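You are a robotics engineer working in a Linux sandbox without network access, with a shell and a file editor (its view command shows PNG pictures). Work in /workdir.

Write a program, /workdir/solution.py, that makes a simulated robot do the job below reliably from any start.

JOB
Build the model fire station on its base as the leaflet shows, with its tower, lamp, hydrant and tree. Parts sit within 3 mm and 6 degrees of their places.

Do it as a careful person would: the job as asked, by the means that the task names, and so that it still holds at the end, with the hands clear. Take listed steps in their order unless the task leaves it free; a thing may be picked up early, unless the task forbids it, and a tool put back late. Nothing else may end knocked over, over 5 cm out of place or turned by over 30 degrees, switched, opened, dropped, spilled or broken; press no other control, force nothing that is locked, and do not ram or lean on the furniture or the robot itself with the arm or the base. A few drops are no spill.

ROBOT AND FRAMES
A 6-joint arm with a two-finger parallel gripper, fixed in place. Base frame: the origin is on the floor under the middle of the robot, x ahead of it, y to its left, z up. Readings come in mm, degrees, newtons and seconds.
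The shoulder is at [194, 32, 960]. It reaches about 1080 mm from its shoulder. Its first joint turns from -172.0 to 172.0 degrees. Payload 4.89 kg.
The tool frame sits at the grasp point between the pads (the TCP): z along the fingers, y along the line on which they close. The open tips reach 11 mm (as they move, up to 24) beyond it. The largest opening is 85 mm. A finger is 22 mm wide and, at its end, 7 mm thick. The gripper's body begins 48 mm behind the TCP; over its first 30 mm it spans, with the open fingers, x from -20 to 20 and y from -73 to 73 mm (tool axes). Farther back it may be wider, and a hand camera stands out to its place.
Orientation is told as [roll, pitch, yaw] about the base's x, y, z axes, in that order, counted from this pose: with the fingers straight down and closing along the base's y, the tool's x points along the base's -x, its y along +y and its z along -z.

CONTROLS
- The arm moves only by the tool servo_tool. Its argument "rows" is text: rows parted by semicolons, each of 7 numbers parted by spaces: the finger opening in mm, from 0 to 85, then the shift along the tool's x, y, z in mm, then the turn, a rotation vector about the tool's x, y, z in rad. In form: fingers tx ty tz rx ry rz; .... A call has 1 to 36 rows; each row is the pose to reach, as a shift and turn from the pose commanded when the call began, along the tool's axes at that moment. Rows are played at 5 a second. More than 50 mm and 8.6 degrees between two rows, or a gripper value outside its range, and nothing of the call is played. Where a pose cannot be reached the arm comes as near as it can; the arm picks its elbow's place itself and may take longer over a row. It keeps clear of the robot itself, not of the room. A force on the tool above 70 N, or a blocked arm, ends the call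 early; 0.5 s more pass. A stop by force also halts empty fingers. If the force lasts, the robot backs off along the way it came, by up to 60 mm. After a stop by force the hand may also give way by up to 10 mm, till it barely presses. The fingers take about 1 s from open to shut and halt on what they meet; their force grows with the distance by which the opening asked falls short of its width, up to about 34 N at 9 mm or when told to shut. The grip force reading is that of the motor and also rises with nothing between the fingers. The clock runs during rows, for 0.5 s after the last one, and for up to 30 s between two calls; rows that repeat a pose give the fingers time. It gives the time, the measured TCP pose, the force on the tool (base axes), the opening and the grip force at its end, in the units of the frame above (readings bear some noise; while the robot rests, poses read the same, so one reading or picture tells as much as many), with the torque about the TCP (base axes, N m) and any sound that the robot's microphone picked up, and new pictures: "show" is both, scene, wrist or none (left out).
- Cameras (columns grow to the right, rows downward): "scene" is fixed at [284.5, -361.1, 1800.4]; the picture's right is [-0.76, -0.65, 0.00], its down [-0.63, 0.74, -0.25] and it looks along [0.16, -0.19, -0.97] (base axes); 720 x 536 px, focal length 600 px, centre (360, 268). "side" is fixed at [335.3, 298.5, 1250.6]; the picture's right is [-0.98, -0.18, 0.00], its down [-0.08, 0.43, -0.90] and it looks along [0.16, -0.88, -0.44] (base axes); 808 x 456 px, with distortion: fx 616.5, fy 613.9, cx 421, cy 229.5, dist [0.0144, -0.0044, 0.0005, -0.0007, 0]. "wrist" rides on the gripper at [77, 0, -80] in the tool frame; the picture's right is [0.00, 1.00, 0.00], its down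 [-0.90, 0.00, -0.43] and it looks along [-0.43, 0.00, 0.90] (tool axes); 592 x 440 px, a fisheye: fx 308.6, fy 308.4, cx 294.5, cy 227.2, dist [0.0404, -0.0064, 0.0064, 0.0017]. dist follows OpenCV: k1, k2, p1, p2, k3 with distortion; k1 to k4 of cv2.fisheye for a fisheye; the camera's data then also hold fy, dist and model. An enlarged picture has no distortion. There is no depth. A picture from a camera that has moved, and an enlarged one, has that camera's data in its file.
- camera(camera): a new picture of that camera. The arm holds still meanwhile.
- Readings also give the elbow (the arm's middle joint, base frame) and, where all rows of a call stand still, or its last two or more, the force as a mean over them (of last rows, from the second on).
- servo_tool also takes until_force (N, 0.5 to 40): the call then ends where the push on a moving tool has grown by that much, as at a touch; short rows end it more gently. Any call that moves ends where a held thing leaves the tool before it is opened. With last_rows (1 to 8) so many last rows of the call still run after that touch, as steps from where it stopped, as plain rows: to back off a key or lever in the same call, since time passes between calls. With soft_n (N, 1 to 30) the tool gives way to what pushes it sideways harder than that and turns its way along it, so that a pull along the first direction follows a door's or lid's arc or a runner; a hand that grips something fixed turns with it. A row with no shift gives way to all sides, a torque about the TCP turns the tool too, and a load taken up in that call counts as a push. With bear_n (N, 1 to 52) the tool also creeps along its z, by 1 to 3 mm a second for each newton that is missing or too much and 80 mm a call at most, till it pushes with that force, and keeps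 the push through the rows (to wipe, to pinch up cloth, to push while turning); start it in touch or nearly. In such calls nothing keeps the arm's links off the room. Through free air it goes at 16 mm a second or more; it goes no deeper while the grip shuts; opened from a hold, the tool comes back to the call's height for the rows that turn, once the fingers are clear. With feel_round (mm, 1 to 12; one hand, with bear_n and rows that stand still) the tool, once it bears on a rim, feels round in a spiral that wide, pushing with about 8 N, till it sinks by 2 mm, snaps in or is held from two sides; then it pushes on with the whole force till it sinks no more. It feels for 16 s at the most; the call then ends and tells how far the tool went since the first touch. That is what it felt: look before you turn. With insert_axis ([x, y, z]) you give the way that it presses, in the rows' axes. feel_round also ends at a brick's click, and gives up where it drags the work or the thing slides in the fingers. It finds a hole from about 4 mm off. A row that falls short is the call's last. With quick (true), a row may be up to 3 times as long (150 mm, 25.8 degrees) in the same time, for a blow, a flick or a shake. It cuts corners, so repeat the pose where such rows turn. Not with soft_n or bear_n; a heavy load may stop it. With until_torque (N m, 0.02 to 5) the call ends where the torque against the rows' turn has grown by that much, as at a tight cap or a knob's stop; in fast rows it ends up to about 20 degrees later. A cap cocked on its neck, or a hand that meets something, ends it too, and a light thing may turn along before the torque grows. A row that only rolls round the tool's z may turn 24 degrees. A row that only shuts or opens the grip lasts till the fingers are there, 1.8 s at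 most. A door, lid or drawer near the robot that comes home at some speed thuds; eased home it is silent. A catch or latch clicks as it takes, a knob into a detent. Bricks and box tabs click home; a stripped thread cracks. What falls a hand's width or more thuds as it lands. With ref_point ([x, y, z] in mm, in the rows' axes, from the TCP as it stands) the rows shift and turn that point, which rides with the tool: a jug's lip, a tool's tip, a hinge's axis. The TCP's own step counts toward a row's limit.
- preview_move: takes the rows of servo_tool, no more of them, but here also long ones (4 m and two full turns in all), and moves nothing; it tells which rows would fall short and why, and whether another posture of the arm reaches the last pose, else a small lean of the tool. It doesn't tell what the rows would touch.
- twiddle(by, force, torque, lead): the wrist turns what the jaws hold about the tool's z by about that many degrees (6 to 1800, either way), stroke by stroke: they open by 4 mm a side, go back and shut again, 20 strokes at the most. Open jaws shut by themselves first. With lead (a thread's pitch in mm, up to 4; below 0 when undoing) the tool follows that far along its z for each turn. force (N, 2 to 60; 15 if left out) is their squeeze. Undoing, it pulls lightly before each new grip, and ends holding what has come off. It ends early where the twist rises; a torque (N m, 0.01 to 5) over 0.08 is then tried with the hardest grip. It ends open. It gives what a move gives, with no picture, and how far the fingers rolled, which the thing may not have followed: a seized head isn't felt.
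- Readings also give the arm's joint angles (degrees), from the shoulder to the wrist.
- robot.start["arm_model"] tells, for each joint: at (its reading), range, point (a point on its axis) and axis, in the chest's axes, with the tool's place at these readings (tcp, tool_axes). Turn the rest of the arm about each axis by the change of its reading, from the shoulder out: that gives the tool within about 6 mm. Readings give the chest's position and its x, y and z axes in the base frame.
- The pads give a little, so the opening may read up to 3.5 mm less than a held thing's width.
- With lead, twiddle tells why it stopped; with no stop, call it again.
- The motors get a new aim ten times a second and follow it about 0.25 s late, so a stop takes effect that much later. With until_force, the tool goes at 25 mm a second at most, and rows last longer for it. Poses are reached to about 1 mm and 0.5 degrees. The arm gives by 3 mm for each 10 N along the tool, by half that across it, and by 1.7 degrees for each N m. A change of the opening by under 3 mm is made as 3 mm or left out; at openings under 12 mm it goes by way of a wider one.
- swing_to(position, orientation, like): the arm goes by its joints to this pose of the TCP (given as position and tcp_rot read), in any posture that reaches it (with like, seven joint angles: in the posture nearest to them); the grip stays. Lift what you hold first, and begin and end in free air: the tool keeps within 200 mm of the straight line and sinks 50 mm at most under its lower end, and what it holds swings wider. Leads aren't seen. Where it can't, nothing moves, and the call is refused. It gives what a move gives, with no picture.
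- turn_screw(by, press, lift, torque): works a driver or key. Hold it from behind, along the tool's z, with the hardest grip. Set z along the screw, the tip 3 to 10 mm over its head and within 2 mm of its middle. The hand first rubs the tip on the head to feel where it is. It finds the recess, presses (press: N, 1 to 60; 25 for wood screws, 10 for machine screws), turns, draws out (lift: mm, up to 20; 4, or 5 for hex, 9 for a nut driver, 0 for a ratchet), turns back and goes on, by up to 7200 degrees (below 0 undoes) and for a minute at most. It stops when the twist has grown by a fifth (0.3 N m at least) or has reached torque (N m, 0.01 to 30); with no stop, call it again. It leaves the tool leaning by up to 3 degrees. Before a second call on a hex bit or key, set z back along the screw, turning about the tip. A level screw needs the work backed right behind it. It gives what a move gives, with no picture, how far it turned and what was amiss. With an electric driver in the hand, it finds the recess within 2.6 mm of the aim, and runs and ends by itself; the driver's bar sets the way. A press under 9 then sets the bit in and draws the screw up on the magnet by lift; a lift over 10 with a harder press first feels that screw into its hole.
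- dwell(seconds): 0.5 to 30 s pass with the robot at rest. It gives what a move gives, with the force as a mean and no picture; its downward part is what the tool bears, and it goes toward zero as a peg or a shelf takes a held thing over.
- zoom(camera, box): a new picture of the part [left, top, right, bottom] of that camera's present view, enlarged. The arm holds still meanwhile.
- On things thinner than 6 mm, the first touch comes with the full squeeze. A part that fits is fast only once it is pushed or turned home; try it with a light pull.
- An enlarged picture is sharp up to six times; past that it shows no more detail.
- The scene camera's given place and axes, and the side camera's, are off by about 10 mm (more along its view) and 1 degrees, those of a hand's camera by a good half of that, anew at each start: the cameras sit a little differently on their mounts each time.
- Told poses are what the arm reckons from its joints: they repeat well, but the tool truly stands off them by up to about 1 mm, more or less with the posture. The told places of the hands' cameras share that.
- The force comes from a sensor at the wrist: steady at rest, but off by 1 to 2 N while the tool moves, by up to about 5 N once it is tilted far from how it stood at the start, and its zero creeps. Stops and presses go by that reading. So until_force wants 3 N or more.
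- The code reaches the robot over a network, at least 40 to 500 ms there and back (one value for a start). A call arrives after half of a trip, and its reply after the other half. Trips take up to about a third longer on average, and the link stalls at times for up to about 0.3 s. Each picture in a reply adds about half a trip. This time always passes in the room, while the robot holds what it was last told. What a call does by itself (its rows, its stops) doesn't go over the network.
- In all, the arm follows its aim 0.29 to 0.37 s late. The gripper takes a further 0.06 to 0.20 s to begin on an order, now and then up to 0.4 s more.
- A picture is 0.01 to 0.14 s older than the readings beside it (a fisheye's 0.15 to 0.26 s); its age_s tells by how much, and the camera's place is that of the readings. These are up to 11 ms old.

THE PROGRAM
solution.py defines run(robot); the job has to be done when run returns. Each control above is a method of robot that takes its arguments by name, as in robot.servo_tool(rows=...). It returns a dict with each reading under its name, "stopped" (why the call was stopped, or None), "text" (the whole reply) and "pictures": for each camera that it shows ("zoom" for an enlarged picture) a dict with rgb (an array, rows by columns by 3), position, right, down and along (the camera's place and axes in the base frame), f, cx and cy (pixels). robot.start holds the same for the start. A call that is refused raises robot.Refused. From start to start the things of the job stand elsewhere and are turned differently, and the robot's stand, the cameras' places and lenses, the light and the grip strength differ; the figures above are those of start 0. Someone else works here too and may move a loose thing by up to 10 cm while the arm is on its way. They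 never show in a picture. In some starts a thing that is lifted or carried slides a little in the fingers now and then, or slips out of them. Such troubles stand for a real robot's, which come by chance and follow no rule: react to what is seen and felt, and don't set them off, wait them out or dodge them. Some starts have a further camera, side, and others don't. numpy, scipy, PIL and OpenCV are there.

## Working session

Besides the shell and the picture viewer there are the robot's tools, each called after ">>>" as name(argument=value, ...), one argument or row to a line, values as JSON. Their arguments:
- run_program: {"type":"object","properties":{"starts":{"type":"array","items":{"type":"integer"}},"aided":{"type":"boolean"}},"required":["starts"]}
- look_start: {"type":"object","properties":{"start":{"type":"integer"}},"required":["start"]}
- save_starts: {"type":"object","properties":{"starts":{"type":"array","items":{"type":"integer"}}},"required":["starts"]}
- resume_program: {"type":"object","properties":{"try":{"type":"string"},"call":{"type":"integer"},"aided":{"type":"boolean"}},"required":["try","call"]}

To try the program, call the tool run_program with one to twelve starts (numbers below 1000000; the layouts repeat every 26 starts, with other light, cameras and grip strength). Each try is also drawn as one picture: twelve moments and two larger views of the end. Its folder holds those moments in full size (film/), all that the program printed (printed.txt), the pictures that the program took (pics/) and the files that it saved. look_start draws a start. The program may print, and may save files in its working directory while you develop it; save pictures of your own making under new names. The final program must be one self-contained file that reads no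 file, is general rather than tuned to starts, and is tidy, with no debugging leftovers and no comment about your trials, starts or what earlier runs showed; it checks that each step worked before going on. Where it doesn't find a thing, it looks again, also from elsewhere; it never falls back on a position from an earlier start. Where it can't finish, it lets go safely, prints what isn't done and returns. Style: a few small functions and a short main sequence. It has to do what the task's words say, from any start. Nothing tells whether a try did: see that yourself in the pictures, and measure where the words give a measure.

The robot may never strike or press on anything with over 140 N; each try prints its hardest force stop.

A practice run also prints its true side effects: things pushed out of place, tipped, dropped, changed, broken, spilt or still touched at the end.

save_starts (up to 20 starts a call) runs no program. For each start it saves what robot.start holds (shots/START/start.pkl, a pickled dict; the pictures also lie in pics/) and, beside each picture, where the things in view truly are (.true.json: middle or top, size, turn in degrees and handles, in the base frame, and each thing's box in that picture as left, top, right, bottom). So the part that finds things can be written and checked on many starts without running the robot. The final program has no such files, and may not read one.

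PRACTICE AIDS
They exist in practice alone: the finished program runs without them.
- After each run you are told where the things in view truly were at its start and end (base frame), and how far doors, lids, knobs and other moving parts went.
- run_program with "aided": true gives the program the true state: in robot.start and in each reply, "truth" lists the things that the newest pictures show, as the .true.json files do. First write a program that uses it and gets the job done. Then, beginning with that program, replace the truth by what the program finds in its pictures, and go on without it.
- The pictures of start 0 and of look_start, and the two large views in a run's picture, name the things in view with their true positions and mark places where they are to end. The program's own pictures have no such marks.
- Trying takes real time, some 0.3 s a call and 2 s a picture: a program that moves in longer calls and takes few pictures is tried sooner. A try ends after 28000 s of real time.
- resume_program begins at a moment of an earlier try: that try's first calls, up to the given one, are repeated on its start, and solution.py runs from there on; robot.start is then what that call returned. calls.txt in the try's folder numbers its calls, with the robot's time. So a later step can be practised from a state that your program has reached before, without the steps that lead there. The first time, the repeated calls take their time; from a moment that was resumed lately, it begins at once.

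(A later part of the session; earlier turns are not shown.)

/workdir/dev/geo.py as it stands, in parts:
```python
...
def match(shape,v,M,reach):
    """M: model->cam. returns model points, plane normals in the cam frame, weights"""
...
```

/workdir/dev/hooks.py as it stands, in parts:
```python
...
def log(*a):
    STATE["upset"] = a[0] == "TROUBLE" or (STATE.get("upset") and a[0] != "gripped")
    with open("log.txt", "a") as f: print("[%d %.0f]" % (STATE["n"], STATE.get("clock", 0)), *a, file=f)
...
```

>>> run_program(
  starts=[4,6,7,8],
  aided=true,
)

```text
start 4: the program ran to its end; ended at 1614 s after 624 calls; force stops 0; side effects: none; picture: runs/024_start4/film.png
truly, at the start (base frame, mm): diorama base middle [497.0, -497.0, 803.0], turned -90.0 degrees; long brick wall middle [569.0, -252.0, 790.0], turned -90.0 degrees; short brick wall middle [494.0, -297.0, 790.0], turned -90.0 degrees; short brick wall middle [494.0, -197.0, 790.0], turned -90.0 degrees; red bay door middle [417.0, -297.0, 774.0], turned -90.0 degrees; red bay door middle [417.0, -197.0, 774.0], turned -90.0 degrees; name wall middle [344.0, -432.0, 764.0], turned -90.0 degrees; station roof middle [587.0, -814.0, 761.0], turned -76.0 degrees; hose tower middle [366.0, -699.0, 803.0], turned -130.0 degrees; belfry middle [454.0, -739.0, 767.0], turned -80.0 degrees; green spire middle [359.0, -861.0, 765.0], turned 5.0 degrees; street lamp middle [317.0, -250.0, 782.0], turned 25.0 degrees; hydrant middle [254.0, -470.0, 749.0], turned 23.0 degrees; model tree middle [344.0, -553.0, 783.0], turned 109.0 degrees
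truly, at the end (base frame, mm): diorama base middle [497.0, -497.0, 803.0], turned -90.0 degrees; long brick wall middle [559.0, -462.0, 810.0], turned 90.0 degrees; short brick wall middle [350.0, -136.0, 751.0], turned 90.0 degrees; short brick wall middle [560.0, -107.0, 790.0], turned 0.0 degrees; red bay door middle [417.0, -297.0, 774.0], turned -90.0 degrees; red bay door middle [417.0, -197.0, 774.0], turned -90.0 degrees; name wall middle [344.0, -432.0, 764.0], turned -90.0 degrees; station roof middle [587.0, -814.0, 761.0], turned -76.0 degrees; hose tower middle [366.0, -699.0, 803.0], turned -130.0 degrees; belfry middle [454.0, -739.0, 767.0], turned -80.0 degrees; green spire middle [359.0, -861.0, 765.0], turned 5.0 degrees; street lamp middle [317.0, -250.0, 782.0], turned 25.0 degrees; hydrant middle [254.0, -470.0, 749.0], turned 23.0 degrees; model tree middle [344.0, -553.0, 783.0], turned 109.0 degrees; black work board middle [439.0, -497.0, 749.0], turned -90.0 degrees
Looking again: the arm was stopped on its way, or lost what it held
Looking again: the arm was stopped on its way, or lost what it held
Looking again: the left wall does not stay in its place
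Looking again: the left wall does not stay in its place
Looking again: the left wall is not where it was
Looking again: the left wall does not stay in its place
Not done: left wall, right wall, left door, right door, name wall, roof, tower, belfry, spire, tree, hydrant, lamp

start 6: the program ran to its end; ended at 656 s after 226 calls; force stops 0; side effects: station side on the floor; picture: runs/024_start6/film.png
truly, at the start (base frame, mm): diorama base middle [642.0, -452.0, 803.0], turned -89.0 degrees; long brick wall middle [710.0, -206.0, 790.0], turned -89.0 degrees; short brick wall middle [636.0, -252.0, 790.0], turned -89.0 degrees; short brick wall middle [634.0, -152.0, 790.0], turned -89.0 degrees; red bay door middle [559.0, -254.0, 774.0], turned -89.0 degrees; red bay door middle [557.0, -154.0, 774.0], turned -89.0 degrees; name wall middle [488.0, -390.0, 764.0], turned -89.0 degrees; station roof middle [708.0, -732.0, 761.0], turned -87.0 degrees; hose tower middle [437.0, -584.0, 803.0], turned 115.0 degrees; belfry middle [474.0, -641.0, 767.0], turned -165.0 degrees; green spire middle [545.0, -704.0, 765.0], turned -145.0 degrees; street lamp middle [425.0, -340.0, 782.0], turned 97.0 degrees; hydrant middle [527.0, -822.0, 757.0], turned 127.0 degrees; model tree middle [436.0, -462.0, 783.0], turned 174.0 degrees
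truly, at the end (base frame, mm): diorama base middle [642.0, -452.0, 803.0], turned -89.0 degrees; long brick wall middle [704.0, -417.0, 810.0], turned -89.0 degrees; short brick wall middle [171.0, -259.0, 3.0], turned 129.0 degrees; short brick wall middle [701.0, -256.0, 758.0], turned -152.0 degrees; red bay door middle [559.0, -254.0, 774.0], turned -89.0 degrees; red bay door middle [557.0, -154.0, 774.0], turned -89.0 degrees; name wall middle [488.0, -390.0, 764.0], turned -89.0 degrees; station roof middle [708.0, -732.0, 761.0], turned -87.0 degrees; hose tower middle [437.0, -584.0, 803.0], turned 115.0 degrees; belfry middle [474.0, -641.0, 767.0], turned -165.0 degrees; green spire middle [545.0, -704.0, 765.0], turned -145.0 degrees; street lamp middle [425.0, -340.0, 782.0], turned 97.0 degrees; hydrant middle [527.0, -822.0, 757.0], turned 127.0 degrees; model tree middle [436.0, -462.0, 783.0], turned 174.0 degrees; black work board middle [584.0, -453.0, 749.0], turned -89.0 degrees; leaflet middle [911.0, -517.0, 873.0], turned -94.0 degrees
Looking again: the arm was stopped on its way, or lost what it held
Looking again: the arm was stopped on its way, or lost what it held
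Looking again: something was in the way
Looking again: the arm was stopped on its way, or lost what it held
Looking again: the arm was stopped on its way, or lost what it held
Looking again: the arm was stopped on its way, or lost what it held
Not done: left wall, right wall, left door, right door, name wall, roof, tower, belfry, spire, tree, hydrant, lamp

start 7: the program ran to its end; ended at 1828 s after 658 calls; force stops 0; side effects: none; picture: runs/024_start7/film.png
truly, at the start (base frame, mm): diorama base middle [541.0, -433.0, 803.0], turned -89.0 degrees; long brick wall middle [607.0, -186.0, 790.0], turned -89.0 degrees; short brick wall middle [533.0, -233.0, 790.0], turned -89.0 degrees; short brick wall middle [531.0, -133.0, 790.0], turned -89.0 degrees; red bay door middle [456.0, -235.0, 774.0], turned -89.0 degrees; red bay door middle [454.0, -135.0, 774.0], turned -89.0 degrees; name wall middle [387.0, -372.0, 764.0], turned -89.0 degrees; station roof middle [593.0, -769.0, 761.0], turned 97.0 degrees; hose tower middle [326.0, -442.0, 803.0], turned 53.0 degrees; belfry middle [421.0, -480.0, 767.0], turned 152.0 degrees; green spire middle [407.0, -784.0, 765.0], turned -31.0 degrees; street lamp middle [367.0, -503.0, 782.0], turned -174.0 degrees; hydrant middle [326.0, -632.0, 757.0], turned -98.0 degrees; model tree middle [346.0, -785.0, 783.0], turned 11.0 degrees; black work board middle [484.0, -434.0, 749.0], turned -89.0 degrees
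truly, at the end (base frame, mm): diorama base middle [541.0, -433.0, 803.0], turned -89.0 degrees; long brick wall middle [603.0, -396.0, 810.0], turned 91.0 degrees; short brick wall middle [566.0, -467.0, 810.0], turned 1.0 degrees; short brick wall middle [562.0, -328.0, 810.0], turned 1.0 degrees; red bay door middle [525.0, -363.0, 794.0], turned -88.0 degrees; red bay door middle [563.0, -252.0, 757.0], turned -2.0 degrees; name wall middle [594.0, -41.0, 764.0], turned 0.0 degrees; station roof middle [593.0, -769.0, 761.0], turned 97.0 degrees; hose tower middle [326.0, -442.0, 803.0], turned 53.0 degrees; belfry middle [421.0, -480.0, 767.0], turned 152.0 degrees; green spire middle [407.0, -784.0, 765.0], turned -31.0 degrees; street lamp middle [367.0, -503.0, 782.0], turned -174.0 degrees; hydrant middle [326.0, -632.0, 757.0], turned -98.0 degrees; model tree middle [346.0, -785.0, 783.0], turned 11.0 degrees; black work board middle [484.0, -434.0, 749.0], turned -89.0 degrees
Looking again: the arm was stopped on its way, or lost what it held
Looking again: the arm was stopped on its way, or lost what it held
Looking again: the right wall is not where it was
Looking again: the arm was stopped on its way, or lost what it held
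Looking again: the arm was stopped on its way, or lost what it held
Looking again: the right door does not stay in its place
Looking again: the right door does not stay in its place
Looking again: the right door does not stay in its place
Not done: right door, name wall, roof, tower, belfry, spire, tree, hydrant, lamp

start 8: the program ran to its end; ended at 596 s after 178 calls; force stops 0; side effects: none; picture: runs/024_start8/film.png
truly, at the start (base frame, mm): diorama base middle [697.0, -397.0, 803.0], turned -90.0 degrees; long brick wall middle [769.0, -152.0, 790.0], turned -90.0 degrees; short brick wall middle [694.0, -197.0, 790.0], turned -90.0 degrees; short brick wall middle [694.0, -97.0, 790.0], turned -90.0 degrees; red bay door middle [617.0, -197.0, 774.0], turned -90.0 degrees; red bay door middle [617.0, -97.0, 774.0], turned -90.0 degrees; name wall middle [544.0, -332.0, 764.0], turned -90.0 degrees; station roof middle [750.0, -736.0, 761.0], turned -175.0 degrees; hose tower middle [470.0, -537.0, 803.0], turned 6.0 degrees; belfry middle [619.0, -771.0, 767.0], turned -137.0 degrees; green spire middle [631.0, -609.0, 765.0], turned 82.0 degrees; street lamp middle [507.0, -221.0, 782.0], turned 60.0 degrees; hydrant middle [579.0, -437.0, 757.0], turned -127.0 degrees; model tree middle [538.0, -491.0, 783.0], turned -55.0 degrees
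truly, at the end (base frame, mm): diorama base middle [697.0, -397.0, 803.0], turned -90.0 degrees; long brick wall middle [456.0, -173.0, 749.0], turned 54.0 degrees; short brick wall middle [587.0, -36.0, 751.0], turned 42.0 degrees; short brick wall middle [694.0, -97.0, 790.0], turned -90.0 degrees; red bay door middle [617.0, -197.0, 774.0], turned -90.0 degrees; red bay door middle [620.0, -97.0, 774.0], turned -90.0 degrees; name wall middle [544.0, -332.0, 764.0], turned -90.0 degrees; station roof middle [750.0, -736.0, 761.0], turned -175.0 degrees; hose tower middle [470.0, -537.0, 803.0], turned 6.0 degrees; belfry middle [619.0, -771.0, 767.0], turned -137.0 degrees; green spire middle [631.0, -609.0, 765.0], turned 82.0 degrees; street lamp middle [507.0, -221.0, 782.0], turned 60.0 degrees; hydrant middle [579.0, -437.0, 757.0], turned -127.0 degrees; model tree middle [538.0, -491.0, 783.0], turned -55.0 degrees; black work board middle [639.0, -397.0, 749.0], turned -90.0 degrees
Looking again: the arm was stopped on its way, or lost what it held
Looking again: the arm was stopped on its way, or lost what it held
Looking again: the long wall is not where it was
Looking again: the long wall is not where it was
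Not done: long wall, left wall, right wall, left door, right door, name wall, roof, tower, belfry, spire, tree, hydrant, lamp
```

```bash
cd /workdir; cat > dev/story.py <<'E'
import sys,re
run=sys.argv[1]; lo,hi=(int(sys.argv[2]),int(sys.argv[3])) if len(sys.argv)>3 else (19,9999); pat=sys.argv[4] if len(sys.argv)>4 else 'find|plan|TROUBLE|top'
for l in open(f'/workdir/runs/{run}/log.txt'):
    m=re.match(r'\[(\d+) \d+\] +(\w+)',l)
    if m and lo<=int(m[1])<=hi and re.fullmatch(pat,m[2]) and 'find base' not in l and '0.66 False' not in l and 'cost inf' not in l:
        l=re.sub(r'\((-?[\d. -]+\|[\d. -]+)\)',lambda m:'('+re.sub(r'-?\d+\.\d+',lambda n:str(round(float(n[0]),1) if abs(float(n[0]))<9 and abs(float(n[0]))>.25 else round(float(n[0]))),m[1])+')',l.replace("'",""))
        print(re.sub(r' +',' ',re.sub(r'^\[(\d+) \d+\]',r'\1',l.strip())).replace('TRUE-est','d')[:170])
E
python3 dev/story.py 024_start4 19 330; echo; python3 dev/story.py 024_start6; echo; python3 dev/story.py 024_start8
```

```text
22 find long wall 2 0.76 ((570 -252 748 | 0 0 -90), d [-0.5 -0.3 0.3] tilt 0)
22 top long wall 0.83 1.94
22 plan long wall cost 0.2 ((0 0 76 | 180 0 180), 30, (560 -462 768 | 0 0 -90))
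32 TROUBLE the arm was stopped on its way, or lost what it held [test drop, heard: thud]
45 find long wall 4 0.86 ((571 -252 753 | -17 -0.3 90), d [-0.3 -0.5 0.2] tilt 17)
51 find long wall 3 0.76 ((571 -253 753 | -17 0 90), d [-0.2 -0.4 0.2] tilt 17)
51 top long wall 0.94 1.88
51 plan long wall cost 6.3 ((-3.1 0 90 | 180 -12 180), 30, (560 -462 768 | 0 0 -90))
82 find left wall 2 0.82 ((495 -297 748 | 0 0 90), d [-0.5 -0.3 0.4] tilt 0)
82 top left wall 0.75 1.87
82 plan left wall cost 0.2 ((0 0 76 | 180 0 180), 30, (521 -392 768 | 0 0 0))
92 TROUBLE the arm was stopped on its way, or lost what it held [test drop]
105 find left wall 4 0.61 ((456 -267 760 | 90 16 90), d [ 0. -0.3 -0.4] tilt 90)
111 find left wall 3 0.71 ((456 -268 759 | 90 15 90), d [-0.3 0.1 0.4] tilt 90)
111 top left wall 1.81 0.82
111 plan right wall cost 0.2 ((0 0 76 | 180 0 180), 30, (560 -107 748 | 0 0 0))
135 find left wall 3 0.71 ((540 -268 759 | -90 15 90), d [-0.1 0.1 0.4] tilt 90)
135 top left wall 0.84 1.81
135 plan left wall cost 12.7 ((10 13 42 | 90 0 30), 85, (320 -148 751 | 90 0 180))
163 find left wall 3 0.76 ((320 -148 750 | 90 0 -180), d [-0.5 0.3 0.5] tilt 90)
163 top left wall 0.89 1.80
163 plan left wall cost 5.4 ((5.8 12 42 | 90 0 12), 85, (320 -148 751 | 90 0 180))
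187 find left wall 3 0.79 ((320 -149 750 | 90 0 -180), d [-0.4 -0.3 0.6] tilt 90)
187 top left wall 0.94 1.81
187 plan left wall cost 6.3 ((5.8 12 42 | 90 0 12), 85, (320 -148 751 | 90 0 180))
213 find left wall 3 0.81 ((320 -148 750 | 90 0 180), d [-0.6 0.5 0.6] tilt 90)
213 top left wall 0.94 1.81
213 plan left wall cost 5.9 ((13 12 42 | -90 0 -168), 85, (350 -178 751 | 90 0 180))
234 TROUBLE the left wall does not stay in its place []
253 find left wall 3 0.79 ((350 -178 750 | 90 0 -180), d [-0.8 -0.3 0.5] tilt 90)
253 top left wall 0.86 1.79
253 plan left wall cost 2.6 ((-7.5 10 42 | 90 0 0), 85, (350 -178 751 | 90 0 180))
281 find left wall 3 0.78 ((350 -179 751 | 90 0 -180), d [-0.6 -0.3 0.5] tilt 90)
281 top left wall 0.93 1.79
281 plan left wall cost 3.1 ((0 10 42 | 90 0 0), 85, (350 -178 751 | 90 0 180))
306 find left wall 3 0.77 ((350 -178 751 | 90 0 -180), d [-0.6 0.1 0.3] tilt 90)
306 top left wall 0.93 1.79
306 plan left wall cost 1.7 ((-7.5 9 42 | 90 0 0), 85, (350 -178 751 | 90 0 180))

22 find long wall 2 0.75 ((710 -206 747 | 0 0 -89), d [-0.2 -0. 0.7] tilt 0)
22 top long wall 0.87 1.95
22 plan long wall cost 0.3 ((0 0 76 | 180 0 180), 30, (704 -416 768 | 0 0 -89))
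32 TROUBLE the arm was stopped on its way, or lost what it held [test drop]
45 find long wall 4 0.87 ((709 -205 748 | 0 0 -89), d [0.6 0.2 0.4] tilt 0)
49 find long wall 2 0.70 ((710 -205 748 | 0 0 -89), d [ 0.3 -0.2 0.5] tilt 0)
49 top long wall 0.87 1.94
49 plan long wall cost 0.5 ((0 0 76 | 180 0 180), 30, (704 -416 768 | 0 0 -89))
75 find left wall 2 0.81 ((636 -252 747 | 0 0 91), d [0.1 0.4 0.7] tilt 0)
75 top left wall 0.79 1.85
75 plan left wall cost 0.2 ((0 0 76 | 180 0 180), 30, (664 -346 768 | 0 0 1.0))
85 TROUBLE the arm was stopped on its way, or lost what it held [test drop, heard: thud]
98 find left wall 4 0.71 ((662 -348 798 | 118 47 171), d [-1.5 0.8 1.7] tilt 70)
104 find left wall 3 0.70 ((661 -347 800 | 119 46 171), d [-0.8 0.3 0.5] tilt 70)
104 top left wall 1.87 0.83
104 plan left wall cost 13.0 ((18 2.9 42 | -90 0 135), 85, (500 -65 779 | 0 -90 0))
128 find left wall 3 0.75 ((500 -65 779 | 0 -90 0), d [-0.3 0.2 0. ] tilt 90)
128 top left wall 0.83 1.86
128 plan left wall cost 1.2 ((-8.0 0 68 | 0 90 0), 30, (490 -156 779 | 135 90 0))
139 TROUBLE something was in the way [stopped in row 5: the held thing left th]
152 find left wall 4 0.77 ((491 -155 779 | 135 90 0), d [-0.4 -0.1 -0.4] tilt 90)
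158 find left wall 3 0.76 ((491 -155 779 | 135 90 0), d [-0.4 -0.4 0.3] tilt 90)
158 top left wall 0.82 1.90
158 plan left wall cost 11.3 ((-4.9 0 86 | 180 30 180), 30, (664 -346 768 | 0 0 1.1))
168 TROUBLE the arm was stopped on its way, or lost what it held [stopped in row 6: the held thing left th, heard: thud]
181 find left wall 4 0.40 False
181 find left wall 4 0.78 ((633 -152 748 | 0 0 -89), d [0.6 0.3 0.3] tilt 0)
185 find left wall 2 0.80 ((634 -152 747 | 0 0 -89), d [-0.2 0.4 0.8] tilt 0)
185 top left wall 0.79 1.92
185 plan left wall cost 2.3 ((0 0 88 | 180 0 180), 30, (663 -347 768 | 0 0 1.1))
195 TROUBLE the arm was stopped on its way, or lost what it held [stopped in row 10: the held thing left t, heard: thud]
208 find left wall 4 0.58 ((721 -297 752 | 83 3.0 -154), d [-0.3 -0.3 0.5] tilt 97)
208 find right wall 4 0.57 ((716 -423 800 | -74 -90 0), d [ -2.6 122.4 -42.6] tilt 97)
214 find left wall 3 0.69 ((720 -297 752 | 84 3.6 -154), d [-0.1 -0.4 0.1] tilt 97)
214 top left wall 1.83 0.85
214 plan left wall cost 10.5 ((6.1 13 42 | -90 0 142), 85, (740 -61 779 | 0 -90 0))
225 TROUBLE the arm was stopped on its way, or lost what it held [stopped in row 4: the held thing left th]

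22 find long wall 2 0.68 ((771 -151 749 | 0 0 -90), d [-1.6 -0.8 -0.4] tilt 0)
22 top long wall 0.87 1.95
22 plan long wall cost 0.3 ((0 0 76 | 180 0 180), 30, (760 -361 769 | 0 0 -90))
32 TROUBLE the arm was stopped on its way, or lost what it held [test drop]
45 find long wall 4 0.64 ((880 -387 793 | -81 51 157), d [-0.6 -0.2 -1.9] tilt 84)
51 find long wall 3 0.67 ((880 -386 791 | -80 50 157), d [-0.8 -0.7 -0.8] tilt 84)
51 top long wall 0.89 1.84
51 plan left wall cost 0.2 ((0 0 76 | 180 0 180), 30, (520 -7.1 749 | 0 0 0))
61 TROUBLE the arm was stopped on its way, or lost what it held [test drop, heard: thud]
74 find left wall 4 0.66 ((558 -5.2 752 | 90 0 43), d [ 0.5 0. -0.5] tilt 90)
80 find long wall 3 0.63 ((879 -387 792 | -84 48 157), d [-1.1 0.8 0. ] tilt 86)
80 top long wall 0.89 1.85
80 plan long wall cost 11.6 ((0 13 42 | -90 0 135), 85, (563 -697 812 | 0 -90 0))
104 find long wall 3 0.56 ((479 -768 751 | 90 0 90), d [-0.7 0.1 -0.2] tilt 90)
104 top long wall 1.83 0.90
104 plan long wall cost 2.1 ((-39 9 42 | -90 0 180), 85, (550 -727 752 | 90 0 -135))
130 find long wall 3 0.51 ((550 -728 751 | -90 0 45), d [-0.1 1.1 -0.4] tilt 90)
130 top long wall 0.89 1.84
130 plan long wall cost 10.3 ((-1.4 13 42 | 90 0 -38), 85, (550 -157 812 | -45 -90 0))
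158 find long wall 3 0.40 False
158 TROUBLE the long wall is not where it was []
171 find long wall 4 0.41 ((520 -146 809 | -82 82 155), d [-41.9 8.5 -60.7] tilt 99)
177 find long wall 3 0.40 False
177 TROUBLE the long wall is not where it was []
```

```bash
cd /workdir; python3 dev/story.py 024_start6 19 999 'gripped|hold|lower' | cut -c1-200; python3 - <<'E'
import json
R=[json.loads(l) for l in open('runs/024_start6/replies.txt')]
for n in (137,138,139,166,167,168,193,194,195,223,224,225):
    r=R[n]; print(n,r.get('clock'),r.get('position'),r.get('tcp_rot'),r.get('grip_width'),r.get('grasp_force'),r.get('ft_force'),r.get('stopped'),[(t['centre'],t['tilt']) for t in r.get('truth') or [] if t['name']=='short brick wall'])
R=[json.loads(l) for l in open('runs/023_start19/replies.txt')]
for n in (84,85):
    r=R[n]; print(n,r.get('clock'),r.get('position'),r.get('tcp_rot'),r.get('grip_width'),r.get('grasp_force'),r.get('ft_force'),r.get('stopped'))
R=[json.loads(l) for l in open('runs/023_start53/replies.txt')]
for n in (348,349):
    r=R[n]; print(n,r.get('clock'),r.get('position'),r.get('tcp_rot'),r.get('grip_width'),r.get('grasp_force'),r.get('ft_force'),r.get('stopped'))
E
```

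```text
29 gripped 6.1 [-0.1 0.5 0.9] 30.4
56 gripped 6.1 [0.1 0.8 0.7] 30.8
61 hold 6.1 (0 0 0 | 0 0 0) 0.96 (-0.5 0 -0.9 | 0 0 0) 0.87 (-0.5 0 -0.3 | 0 0.4 0) 0.87 d [-0. -0.3 0.1] tilt 0
65 lower 80.5 (0.5 0 80 | 0 0 0) [-0.1 0.1 -0.1] 6.1 []
66 lower 4 (0 0 3.7 | 0 0 0) [0.4 0.8 0.4] 6.1 []
67 lower -6 (0.4 0 -0.5 | 0 0 0) [0. 0.5 0.5] 6.1 [stopped in row 10: the force on the tool]
82 gripped 6.1 [0.6 0.8 0.8] 30.5
111 gripped 83.6 [-0.1 3.6 2.3] 17.2
116 hold 83.6 (0 0 0 | 0 0 0) 0.94 (0 0 0 | 0 0 0) 0.91 (0 0 0 | 0 -0.3 0) 0.86 d [0.2 0.3 0.9] tilt 90
119 lower -6 (0 0.3 0 | 0 0 0) [0.4 1.8 2.3] 83.6 [stopped in row 10: the force on the tool]
135 gripped 6.1 [0.3 0.2 0.8] 30.3
165 gripped 6.1 [1.2 2.2 0.3] 30.7
192 gripped 6.1 [0.3 0.6 0.9] 30.3
222 gripped 83.6 [-0.8 -0.3 2.6] 17.0
137 384.9 [431.8, -65.1, 806.3] [-0.1, -0.1, 179.9] 6.1 30.3 [0.7, 0.9, -0.6] None [([457.0, -65.0, 799.0], 90), ([634.0, -152.0, 790.0], 0)]
138 388.4 [442.4, -202.7, 922.4] [0.0, -0.4, -135.1] 6.1 30.5 [0.5, 0.8, 0.3] None [([460.0, -185.0, 915.0], 90), ([634.0, -152.0, 790.0], 0)]
139 392.1 [442.4, -203.1, 849.1] [0.0, -0.4, -135.1] 0.0 25.8 [0.4, 0.4, 1.0] stopped in row 5: the held thing left the tool; the commanded pose is now the measured one [([461.0, -185.0, 780.0], 90), ([634.0, -152.0, 790.0], 0)]
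166 None None None None None None None [([461.0, -185.0, 780.0], 90), ([634.0, -152.0, 790.0], 0)]
167 466.2 [429.4, -215.8, 803.8] [0.4, 60.2, -134.7] 6.1 31.0 [1.4, 2.5, -0.4] None [([461.0, -185.0, 800.0], 90), ([634.0, -152.0, 790.0], 0)]
168 468.2 [439.4, -228.2, 926.0] [16.9, 54.1, -113.1] 0.0 25.0 [0.8, 2.4, 0.3] stopped in row 6: the held thing left the tool; the commanded pose is now the measured one [([152.0, -311.0, 155.0], 58), ([634.0, -152.0, 790.0], 0)]
193 None None None None None None None [([171.0, -259.0, 3.0], 90), ([634.0, -152.0, 790.0], 0)]
194 554.1 [634.2, -152.5, 856.0] [0.1, -0.2, -89.0] 6.1 30.4 [0.2, 0.1, -0.3] None [([171.0, -259.0, 3.0], 90), ([634.0, -152.0, 810.0], 0)]
195 556.8 [655.2, -242.4, 971.8] [0.4, 0.0, -45.4] 0.0 25.2 [-0.1, 0.5, 1.2] stopped in row 10: the held thing left the tool; the commanded pose is now the measured one [([171.0, -259.0, 3.0], 90), ([702.0, -260.0, 758.0], 97)]
223 None None None None None None None [([171.0, -259.0, 3.0], 90), ([702.0, -260.0, 757.0], 96)]
224 653.0 [707.5, -259.4, 791.0] [8.1, 34.3, 30.6] 83.6 17.2 [-0.6, -0.5, 0.8] None [([171.0, -259.0, 3.0], 90), ([702.0, -260.0, 778.0], 96)]
225 654.5 [707.5, -258.7, 909.6] [7.7, 33.9, 30.6] 82.1 0.1 [-0.6, -0.2, 0.6] stopped in row 4: the held thing left the tool; the commanded pose is now the measured one [([171.0, -259.0, 3.0], 90), ([701.0, -256.0, 758.0], 96)]
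84 202.4 [486.3, -278.3, 843.2] [-0.2, -0.2, -90.0] 6.1 19.5 [-0.3, 0.3, -0.8] None
85 204.1 [490.5, -291.1, 959.1] [-0.1, 0.1, -86.3] 0.0 14.2 [-0.8, 0.2, -0.8] stopped in row 5: the held thing left the tool; the commanded pose is now the measured one
348 917.8 [341.9, -825.0, 793.5] [-0.3, 0.1, -112.3] 34.0 16.5 [-0.7, -0.8, -0.4] None
349 920.9 [513.6, -728.3, 929.1] [-0.2, -0.2, -99.3] 31.6 0.1 [-1.0, -1.2, 0.5] stopped in row 10: the held thing left the tool; the commanded pose is now the measured one
```

```bash
cd /workdir; python3 dev/story.py 024_start7 19 470 | grep -v "^[0-9]* top"; python3 dev/story.py 024_start8 80 155 'gripped|hold|lower|settled|measure' | cut -c1-200; cat > dev/tr.py <<'E'
import json,sys
R=[json.loads(l) for l in open(f'/workdir/runs/{sys.argv[1]}/replies.txt')]
for r in R[int(sys.argv[3]):int(sys.argv[4])+1]:
    print(r['n'],r.get('position'),r.get('tcp_rot'),r.get('grip_width'),r.get('ft_force'),(r.get('stopped') or '')[:45],[(t['centre'],t['tilt'],t['yaw']) for t in r.get('truth') or [] if sys.argv[2] in t['name']])
E
python3 dev/tr.py 024_start8 long 92 100;  python3 dev/tr.py 024_start8 long 146 154
```

```text
22 find long wall 2 0.77 ((608 -186 747 | 0 0 -88), d [-0.7 -0.2 1.3] tilt 0)
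22 plan long wall cost 0.3 ((0 0 76 | 180 0 180), 30, (603 -396 768 | 0 0 -88))
32 TROUBLE the arm was stopped on its way, or lost what it held [test drop, heard: thud]
45 find long wall 4 0.85 ((613 -334 768 | 0 0 92), d [-1.1 -0.7 0.4] tilt 0)
49 find long wall 2 0.85 ((613 -334 767 | 0 0 91), d [-0.5 -0.7 1. ] tilt 0)
49 plan long wall cost 2.1 ((-39 0 76 | 180 0 180), 30, (604 -396 768 | 0 0 -89))
79 find left wall 2 0.82 ((531 -133 747 | 0 0 92), d [-0.1 -0.3 1. ] tilt 0)
79 plan left wall cost 0.3 ((0 0 76 | 180 0 180), 30, (563 -326 768 | 0 0 1.5))
104 find right wall 2 0.81 ((534 -233 747 | 0 0 92), d [-1. -0.2 1.2] tilt 0)
104 plan right wall cost 0.3 ((0 0 76 | 180 0 180), 30, (567 -467 768 | 0 0 1.5))
114 TROUBLE the arm was stopped on its way, or lost what it held [test drop, heard: thud]
127 find right wall 4 0.65 ((389 -414 786 | -128 84 -36), d [177.6 -4. 13.2] tilt 51)
133 find right wall 3 0.59 ((562 -377 851 | 180 0 -96), d [ 3.4 0.5 -13.5] tilt 51)
133 plan right wall cost 12.8 ((-0.8 0 -4.7 | 0 -38 0), 30, (624 -11 779 | 45 -90 0))
136 TROUBLE the right wall is not where it was []
155 find right wall 3 0.74 ((598 -374 768 | 50 0 -88), d [-0.8 -0.3 1.1] tilt 51)
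155 plan right wall cost 9.5 ((-7.5 0 88 | 180 0 180), 30, (567 -467 768 | 0 0 1.5))
182 find left door 2 0.93 ((457 -235 747 | 0 0 -88), d [-0.9 -0.3 1.1] tilt 0)
182 plan left door cost 1.2 ((4.0 0 50 | 180 0 180), 30, (525 -363 768 | 0 0 -88))
210 find right door 2 0.93 ((454 -135 747 | 0 0 91), d [ 0.2 -0.1 1. ] tilt 0)
210 plan right door cost 1.2 ((-4.0 0 50 | 180 0 180), 30, (527 -433 768 | 0 0 -89))
220 TROUBLE the arm was stopped on its way, or lost what it held [test drop]
233 find right door 4 0.59 ((539 -251 751 | 90 0 88), d [-1.9 0.4 7.3] tilt 90)
239 find right door 3 0.85 ((562 -277 756 | 90 -14 178), d [ 0. -0.9 2.2] tilt 90)
239 plan name wall cost 0.1 ((0 0 38 | 180 0 180), 30, (594 -41 748 | 0 0 0))
249 TROUBLE the arm was stopped on its way, or lost what it held [test drop, heard: thud]
262 find name wall 4 0.82 ((545 -187 748 | 0 0 146), d [-0.3 -0.7 0.6] tilt 0)
268 find right door 3 0.74 ((564 -226 756 | -91 -13 178), d [-0.1 -0.5 2. ] tilt 90)
268 plan name wall cost 1.6 ((0 0 43 | 180 0 180), 30, (594 -41 748 | 0 0 0))
294 find right door 3 0.76 ((564 -226 757 | -90 -13 178), d [-0.4 -0.6 1.5] tilt 90)
294 plan name wall cost 1.6 ((0 0 38 | 180 0 180), 30, (594 -41 748 | 0 0 0))
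318 find right door 3 0.72 ((564 -226 757 | -90 -13 178), d [-0.1 -0.6 1.5] tilt 90)
318 plan name wall cost 0.9 ((0 0 38 | 180 0 180), 30, (594 -41 748 | 0 0 0))
343 find right door 3 0.79 ((564 -226 756 | -90 -13 178), d [-0.4 -0.5 1.8] tilt 90)
343 plan name wall cost 1.6 ((0 0 43 | 180 0 180), 30, (594 -41 748 | 0 0 0))
366 find right door 3 0.76 ((564 -226 756 | -90 -13 178), d [-0.2 -0.3 1.7] tilt 90)
366 plan name wall cost 1.4 ((0 0 43 | 180 0 180), 30, (594 -41 748 | 0 0 0))
386 TROUBLE the right door does not stay in its place []
405 find right door 3 0.75 ((564 -226 757 | -90 -13 178), d [-0.5 -0.6 1.3] tilt 90)
405 plan name wall cost 2.3 ((3.1 0 38 | 180 -12 180), 30, (594 -41 748 | 0 0 0))
428 find right door 3 0.79 ((564 -225 757 | -90 -13 178), d [-0.3 -0.7 1.6] tilt 90)
428 plan name wall cost 1.2 ((0 0 38 | 180 0 180), 30, (594 -41 748 | 0 0 0))
456 find right door 3 0.76 ((564 -225 756 | -89 -13 178), d [-0.2 -0.7 1.8] tilt 90)
456 plan name wall cost 2.2 ((0 0 43 | 180 0 180), 30, (594 -41 748 | 0 0 0))
83 measure long wall (0 0.5 0 | 0 0 0) 0.95 d [-1.1 0.8 0. ] tilt 86
87 gripped 83.6 [ 0.1 -1.2 0.9] 18.0
88 measure long wall (0 0.3 0 | 0 0 0) 0.96 d [-0.7 -0.6 -0.1] tilt 86
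92 hold 83.6 (0 0 0 | 0 0 0) 0.98 (0 0 0 | 0 0 0) 0.94 (0 0 0 | 0 0 0) 0.90 d [-0.7 -0.3 -0.5] tilt 90
94 settled (7.9 0 0 | 0 0 0) [-0.1 -1.3 0.1]
95 lower -6 (-0.3 -0.5 0 | 0 0 0) [ 0.3 -2. 1.5] 83.6 [stopped in row 15: the force on the tool]
107 measure long wall (0 0 0.3 | 0 0 0) 0.98 d [-0.7 0.1 -0.2] tilt 90
112 gripped 84.0 [-0.5 0.1 1.1] 18.4
113 measure long wall (0 0 0 | 0 0 0) 0.97 d [-0.4 0.1 -0.3] tilt 90
117 hold 84.0 (0 0 0 | 0 0 0) 0.98 (0 0 0 | 0 0 0) 0.94 (0 0 0 | 0 0 0) 0.90 d [-0.6 -0.5 -0.5] tilt 90
120 settled (0 8.3 0 | 0 0 0) [-0.1 0.1 0.1]
121 lower -6 (0 0 -0.4 | 0 0 0) [ 0.1 -0.4 1.5] 84.0 [stopped in row 14: the force on the tool]
133 measure long wall (-0.3 0 0 | 0 0 0) 0.96 d [-0.1 1.1 -0.4] tilt 90
139 gripped 83.6 [1.3 2. 0.5] 17.8
140 measure long wall (0 0 -0.3 | 0 0 0) 0.91 d [-0.5 0. -0.3] tilt 90
144 hold 83.6 (0 0 0 | 0 0 0) 0.96 (0 0 0 | 0 0 0) 0.92 (0 0 0 | 0 0 0) 0.88 d [-0.9 0.2 -0.3] tilt 90
148 settled (8.3 0.3 0 | 0 0 0) [ 0.8 -2.6 0.1]
149 lower -6 (0 0 0 | 0 0 0) [ 0. -2.5 1.8] 83.6 [stopped in row 13: the force on the tool]
92 None None None None  [([520.0, -697.0, 839.0], 90, -24.0)]
93 [521.3, -684.2, 819.3] [0.3, -44.7, -90.0] 83.6 [0.3, -1.4, 0.0]  [([521.0, -697.0, 819.0], 90, -30.0)]
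94 [521.3, -684.3, 819.6] [0.2, -44.8, -90.0] 83.6 [-0.1, -1.3, 0.1]  [([521.0, -697.0, 819.0], 90, -87.0)]
95 [521.1, -684.8, 811.5] [0.1, -44.9, -90.0] 83.6 [0.3, -2.0, 1.5] stopped in row 15: the force on the tool chan [([521.0, -697.0, 811.0], 90, -90.0)]
96 [521.1, -684.9, 811.5] [0.1, -44.8, -90.0] 85.2 [0.4, -1.7, 0.8]  [([520.0, -768.0, 751.0], 90, 90.0)]
97 [521.4, -684.1, 855.9] [0.1, -44.8, -90.0] 85.2 [-0.3, -1.6, 0.2]  [([520.0, -768.0, 751.0], 90, 90.0)]
98 [521.5, -684.0, 925.7] [0.1, -44.8, -90.0] 85.2 [0.4, -1.5, -0.8]  [([520.0, -768.0, 751.0], 90, 90.0)]
99 [508.7, -622.8, 922.0] [-0.1, -39.9, -80.6] 85.2 [0.6, -1.4, 0.9]  [([520.0, -768.0, 751.0], 90, 90.0)]
100 None None None None  [([520.0, -768.0, 751.0], 90, 90.0)]
146 [528.9, -117.2, 818.4] [0.3, 51.7, 45.1] 83.6 [0.3, -2.1, -0.6]  [([519.0, -126.0, 819.0], 90, 150.0)]
147 [529.2, -117.3, 818.0] [0.1, 51.7, 45.0] 83.6 [0.3, -2.3, 0.9]  [([519.0, -127.0, 819.0], 90, 159.0)]
148 [529.3, -117.2, 819.1] [0.1, 51.7, 45.0] 83.6 [0.8, -2.6, 0.1]  [([519.0, -126.0, 820.0], 90, 160.0)]
149 [529.4, -117.1, 810.5] [0.0, 51.8, 44.8] 83.6 [0.0, -2.5, 1.8] stopped in row 13: the force on the tool chan [([519.0, -127.0, 811.0], 90, 176.0)]
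150 [529.4, -117.1, 810.6] [0.0, 51.8, 44.8] 85.2 [0.2, -2.1, 1.5]  [([456.0, -173.0, 749.0], 99, 54.0)]
151 [528.7, -117.8, 855.5] [0.0, 51.7, 44.8] 85.2 [-0.5, -2.5, 1.4]  [([456.0, -173.0, 749.0], 99, 54.0)]
152 [528.3, -117.7, 922.9] [0.0, 51.6, 44.9] 85.2 [0.2, -2.6, 0.8]  [([456.0, -173.0, 749.0], 99, 54.0)]
153 [592.9, -60.3, 900.8] [0.2, 44.9, 43.6] 85.2 [0.4, -2.3, 1.1]  [([456.0, -173.0, 749.0], 99, 54.0)]
154 None None None None  [([456.0, -173.0, 749.0], 99, 54.0)]
```

```bash
cd /workdir; ls; cat mk.sh; cat dev/conf.py; wc -l src/*.py dev/*.py; ls runs | tail -20
```

```text
__pycache__
dev
mk.sh
pics
runs
shots
solution.py
src
start0
#!/bin/bash
cd /workdir
if [ "$1" = final ]; then cat src/[a-z]_*.py | grep -v '# DEV$' > solution.py; else cat src/[a-z]_*.py dev/hooks.py dev/conf.py > solution.py; fi
python3 -m py_compile solution.py && wc -l solution.py
DROP, SEED = {"*": .6}, 0
STATE["rounds"] = 14
   158 src/a_geom.py
   145 src/b_kit.py
   142 src/c_arm.py
   221 src/d_vision.py
   272 src/f_bench.py
   232 src/g_work.py
    37 src/y_main.py
    19 dev/an4.py
    20 dev/an5.py
    31 dev/ba.py
    29 dev/col.py
     2 dev/conf.py
    65 dev/core.py
    10 dev/ed.py
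    82 dev/geo.py
    27 dev/geo2.py
    50 dev/geo_base.py
    44 dev/geo_parts.py
    18 dev/geo_roof.py
    63 dev/hooks.py
    37 dev/lib0.py
    19 dev/main_aided.py
    11 dev/mont.py
    27 dev/rect.py
    32 dev/rep.py
     7 dev/story.py
    15 dev/t1.py
    12 dev/t10.py
    13 dev/t11.py
    13 dev/t12.py
    11 dev/t13.py
    14 dev/t2.py
    25 dev/t3.py
    18 dev/t4.py
     8 dev/t5.py
    29 dev/t6.py
    35 dev/t7.py
     8 dev/t8.py
    25 dev/t9.py
    19 dev/tab.py
     4 dev/tr.py
    15 dev/util.py
  2064 total
019_start79
020_start16
020_start19
020_start2
020_start20
020_start22
020_start5
020_start53
020_start79
021_start2
022_start104
022_start19
023_start104
023_start19
023_start53
023_start9
024_start4
024_start6
024_start7
024_start8
```

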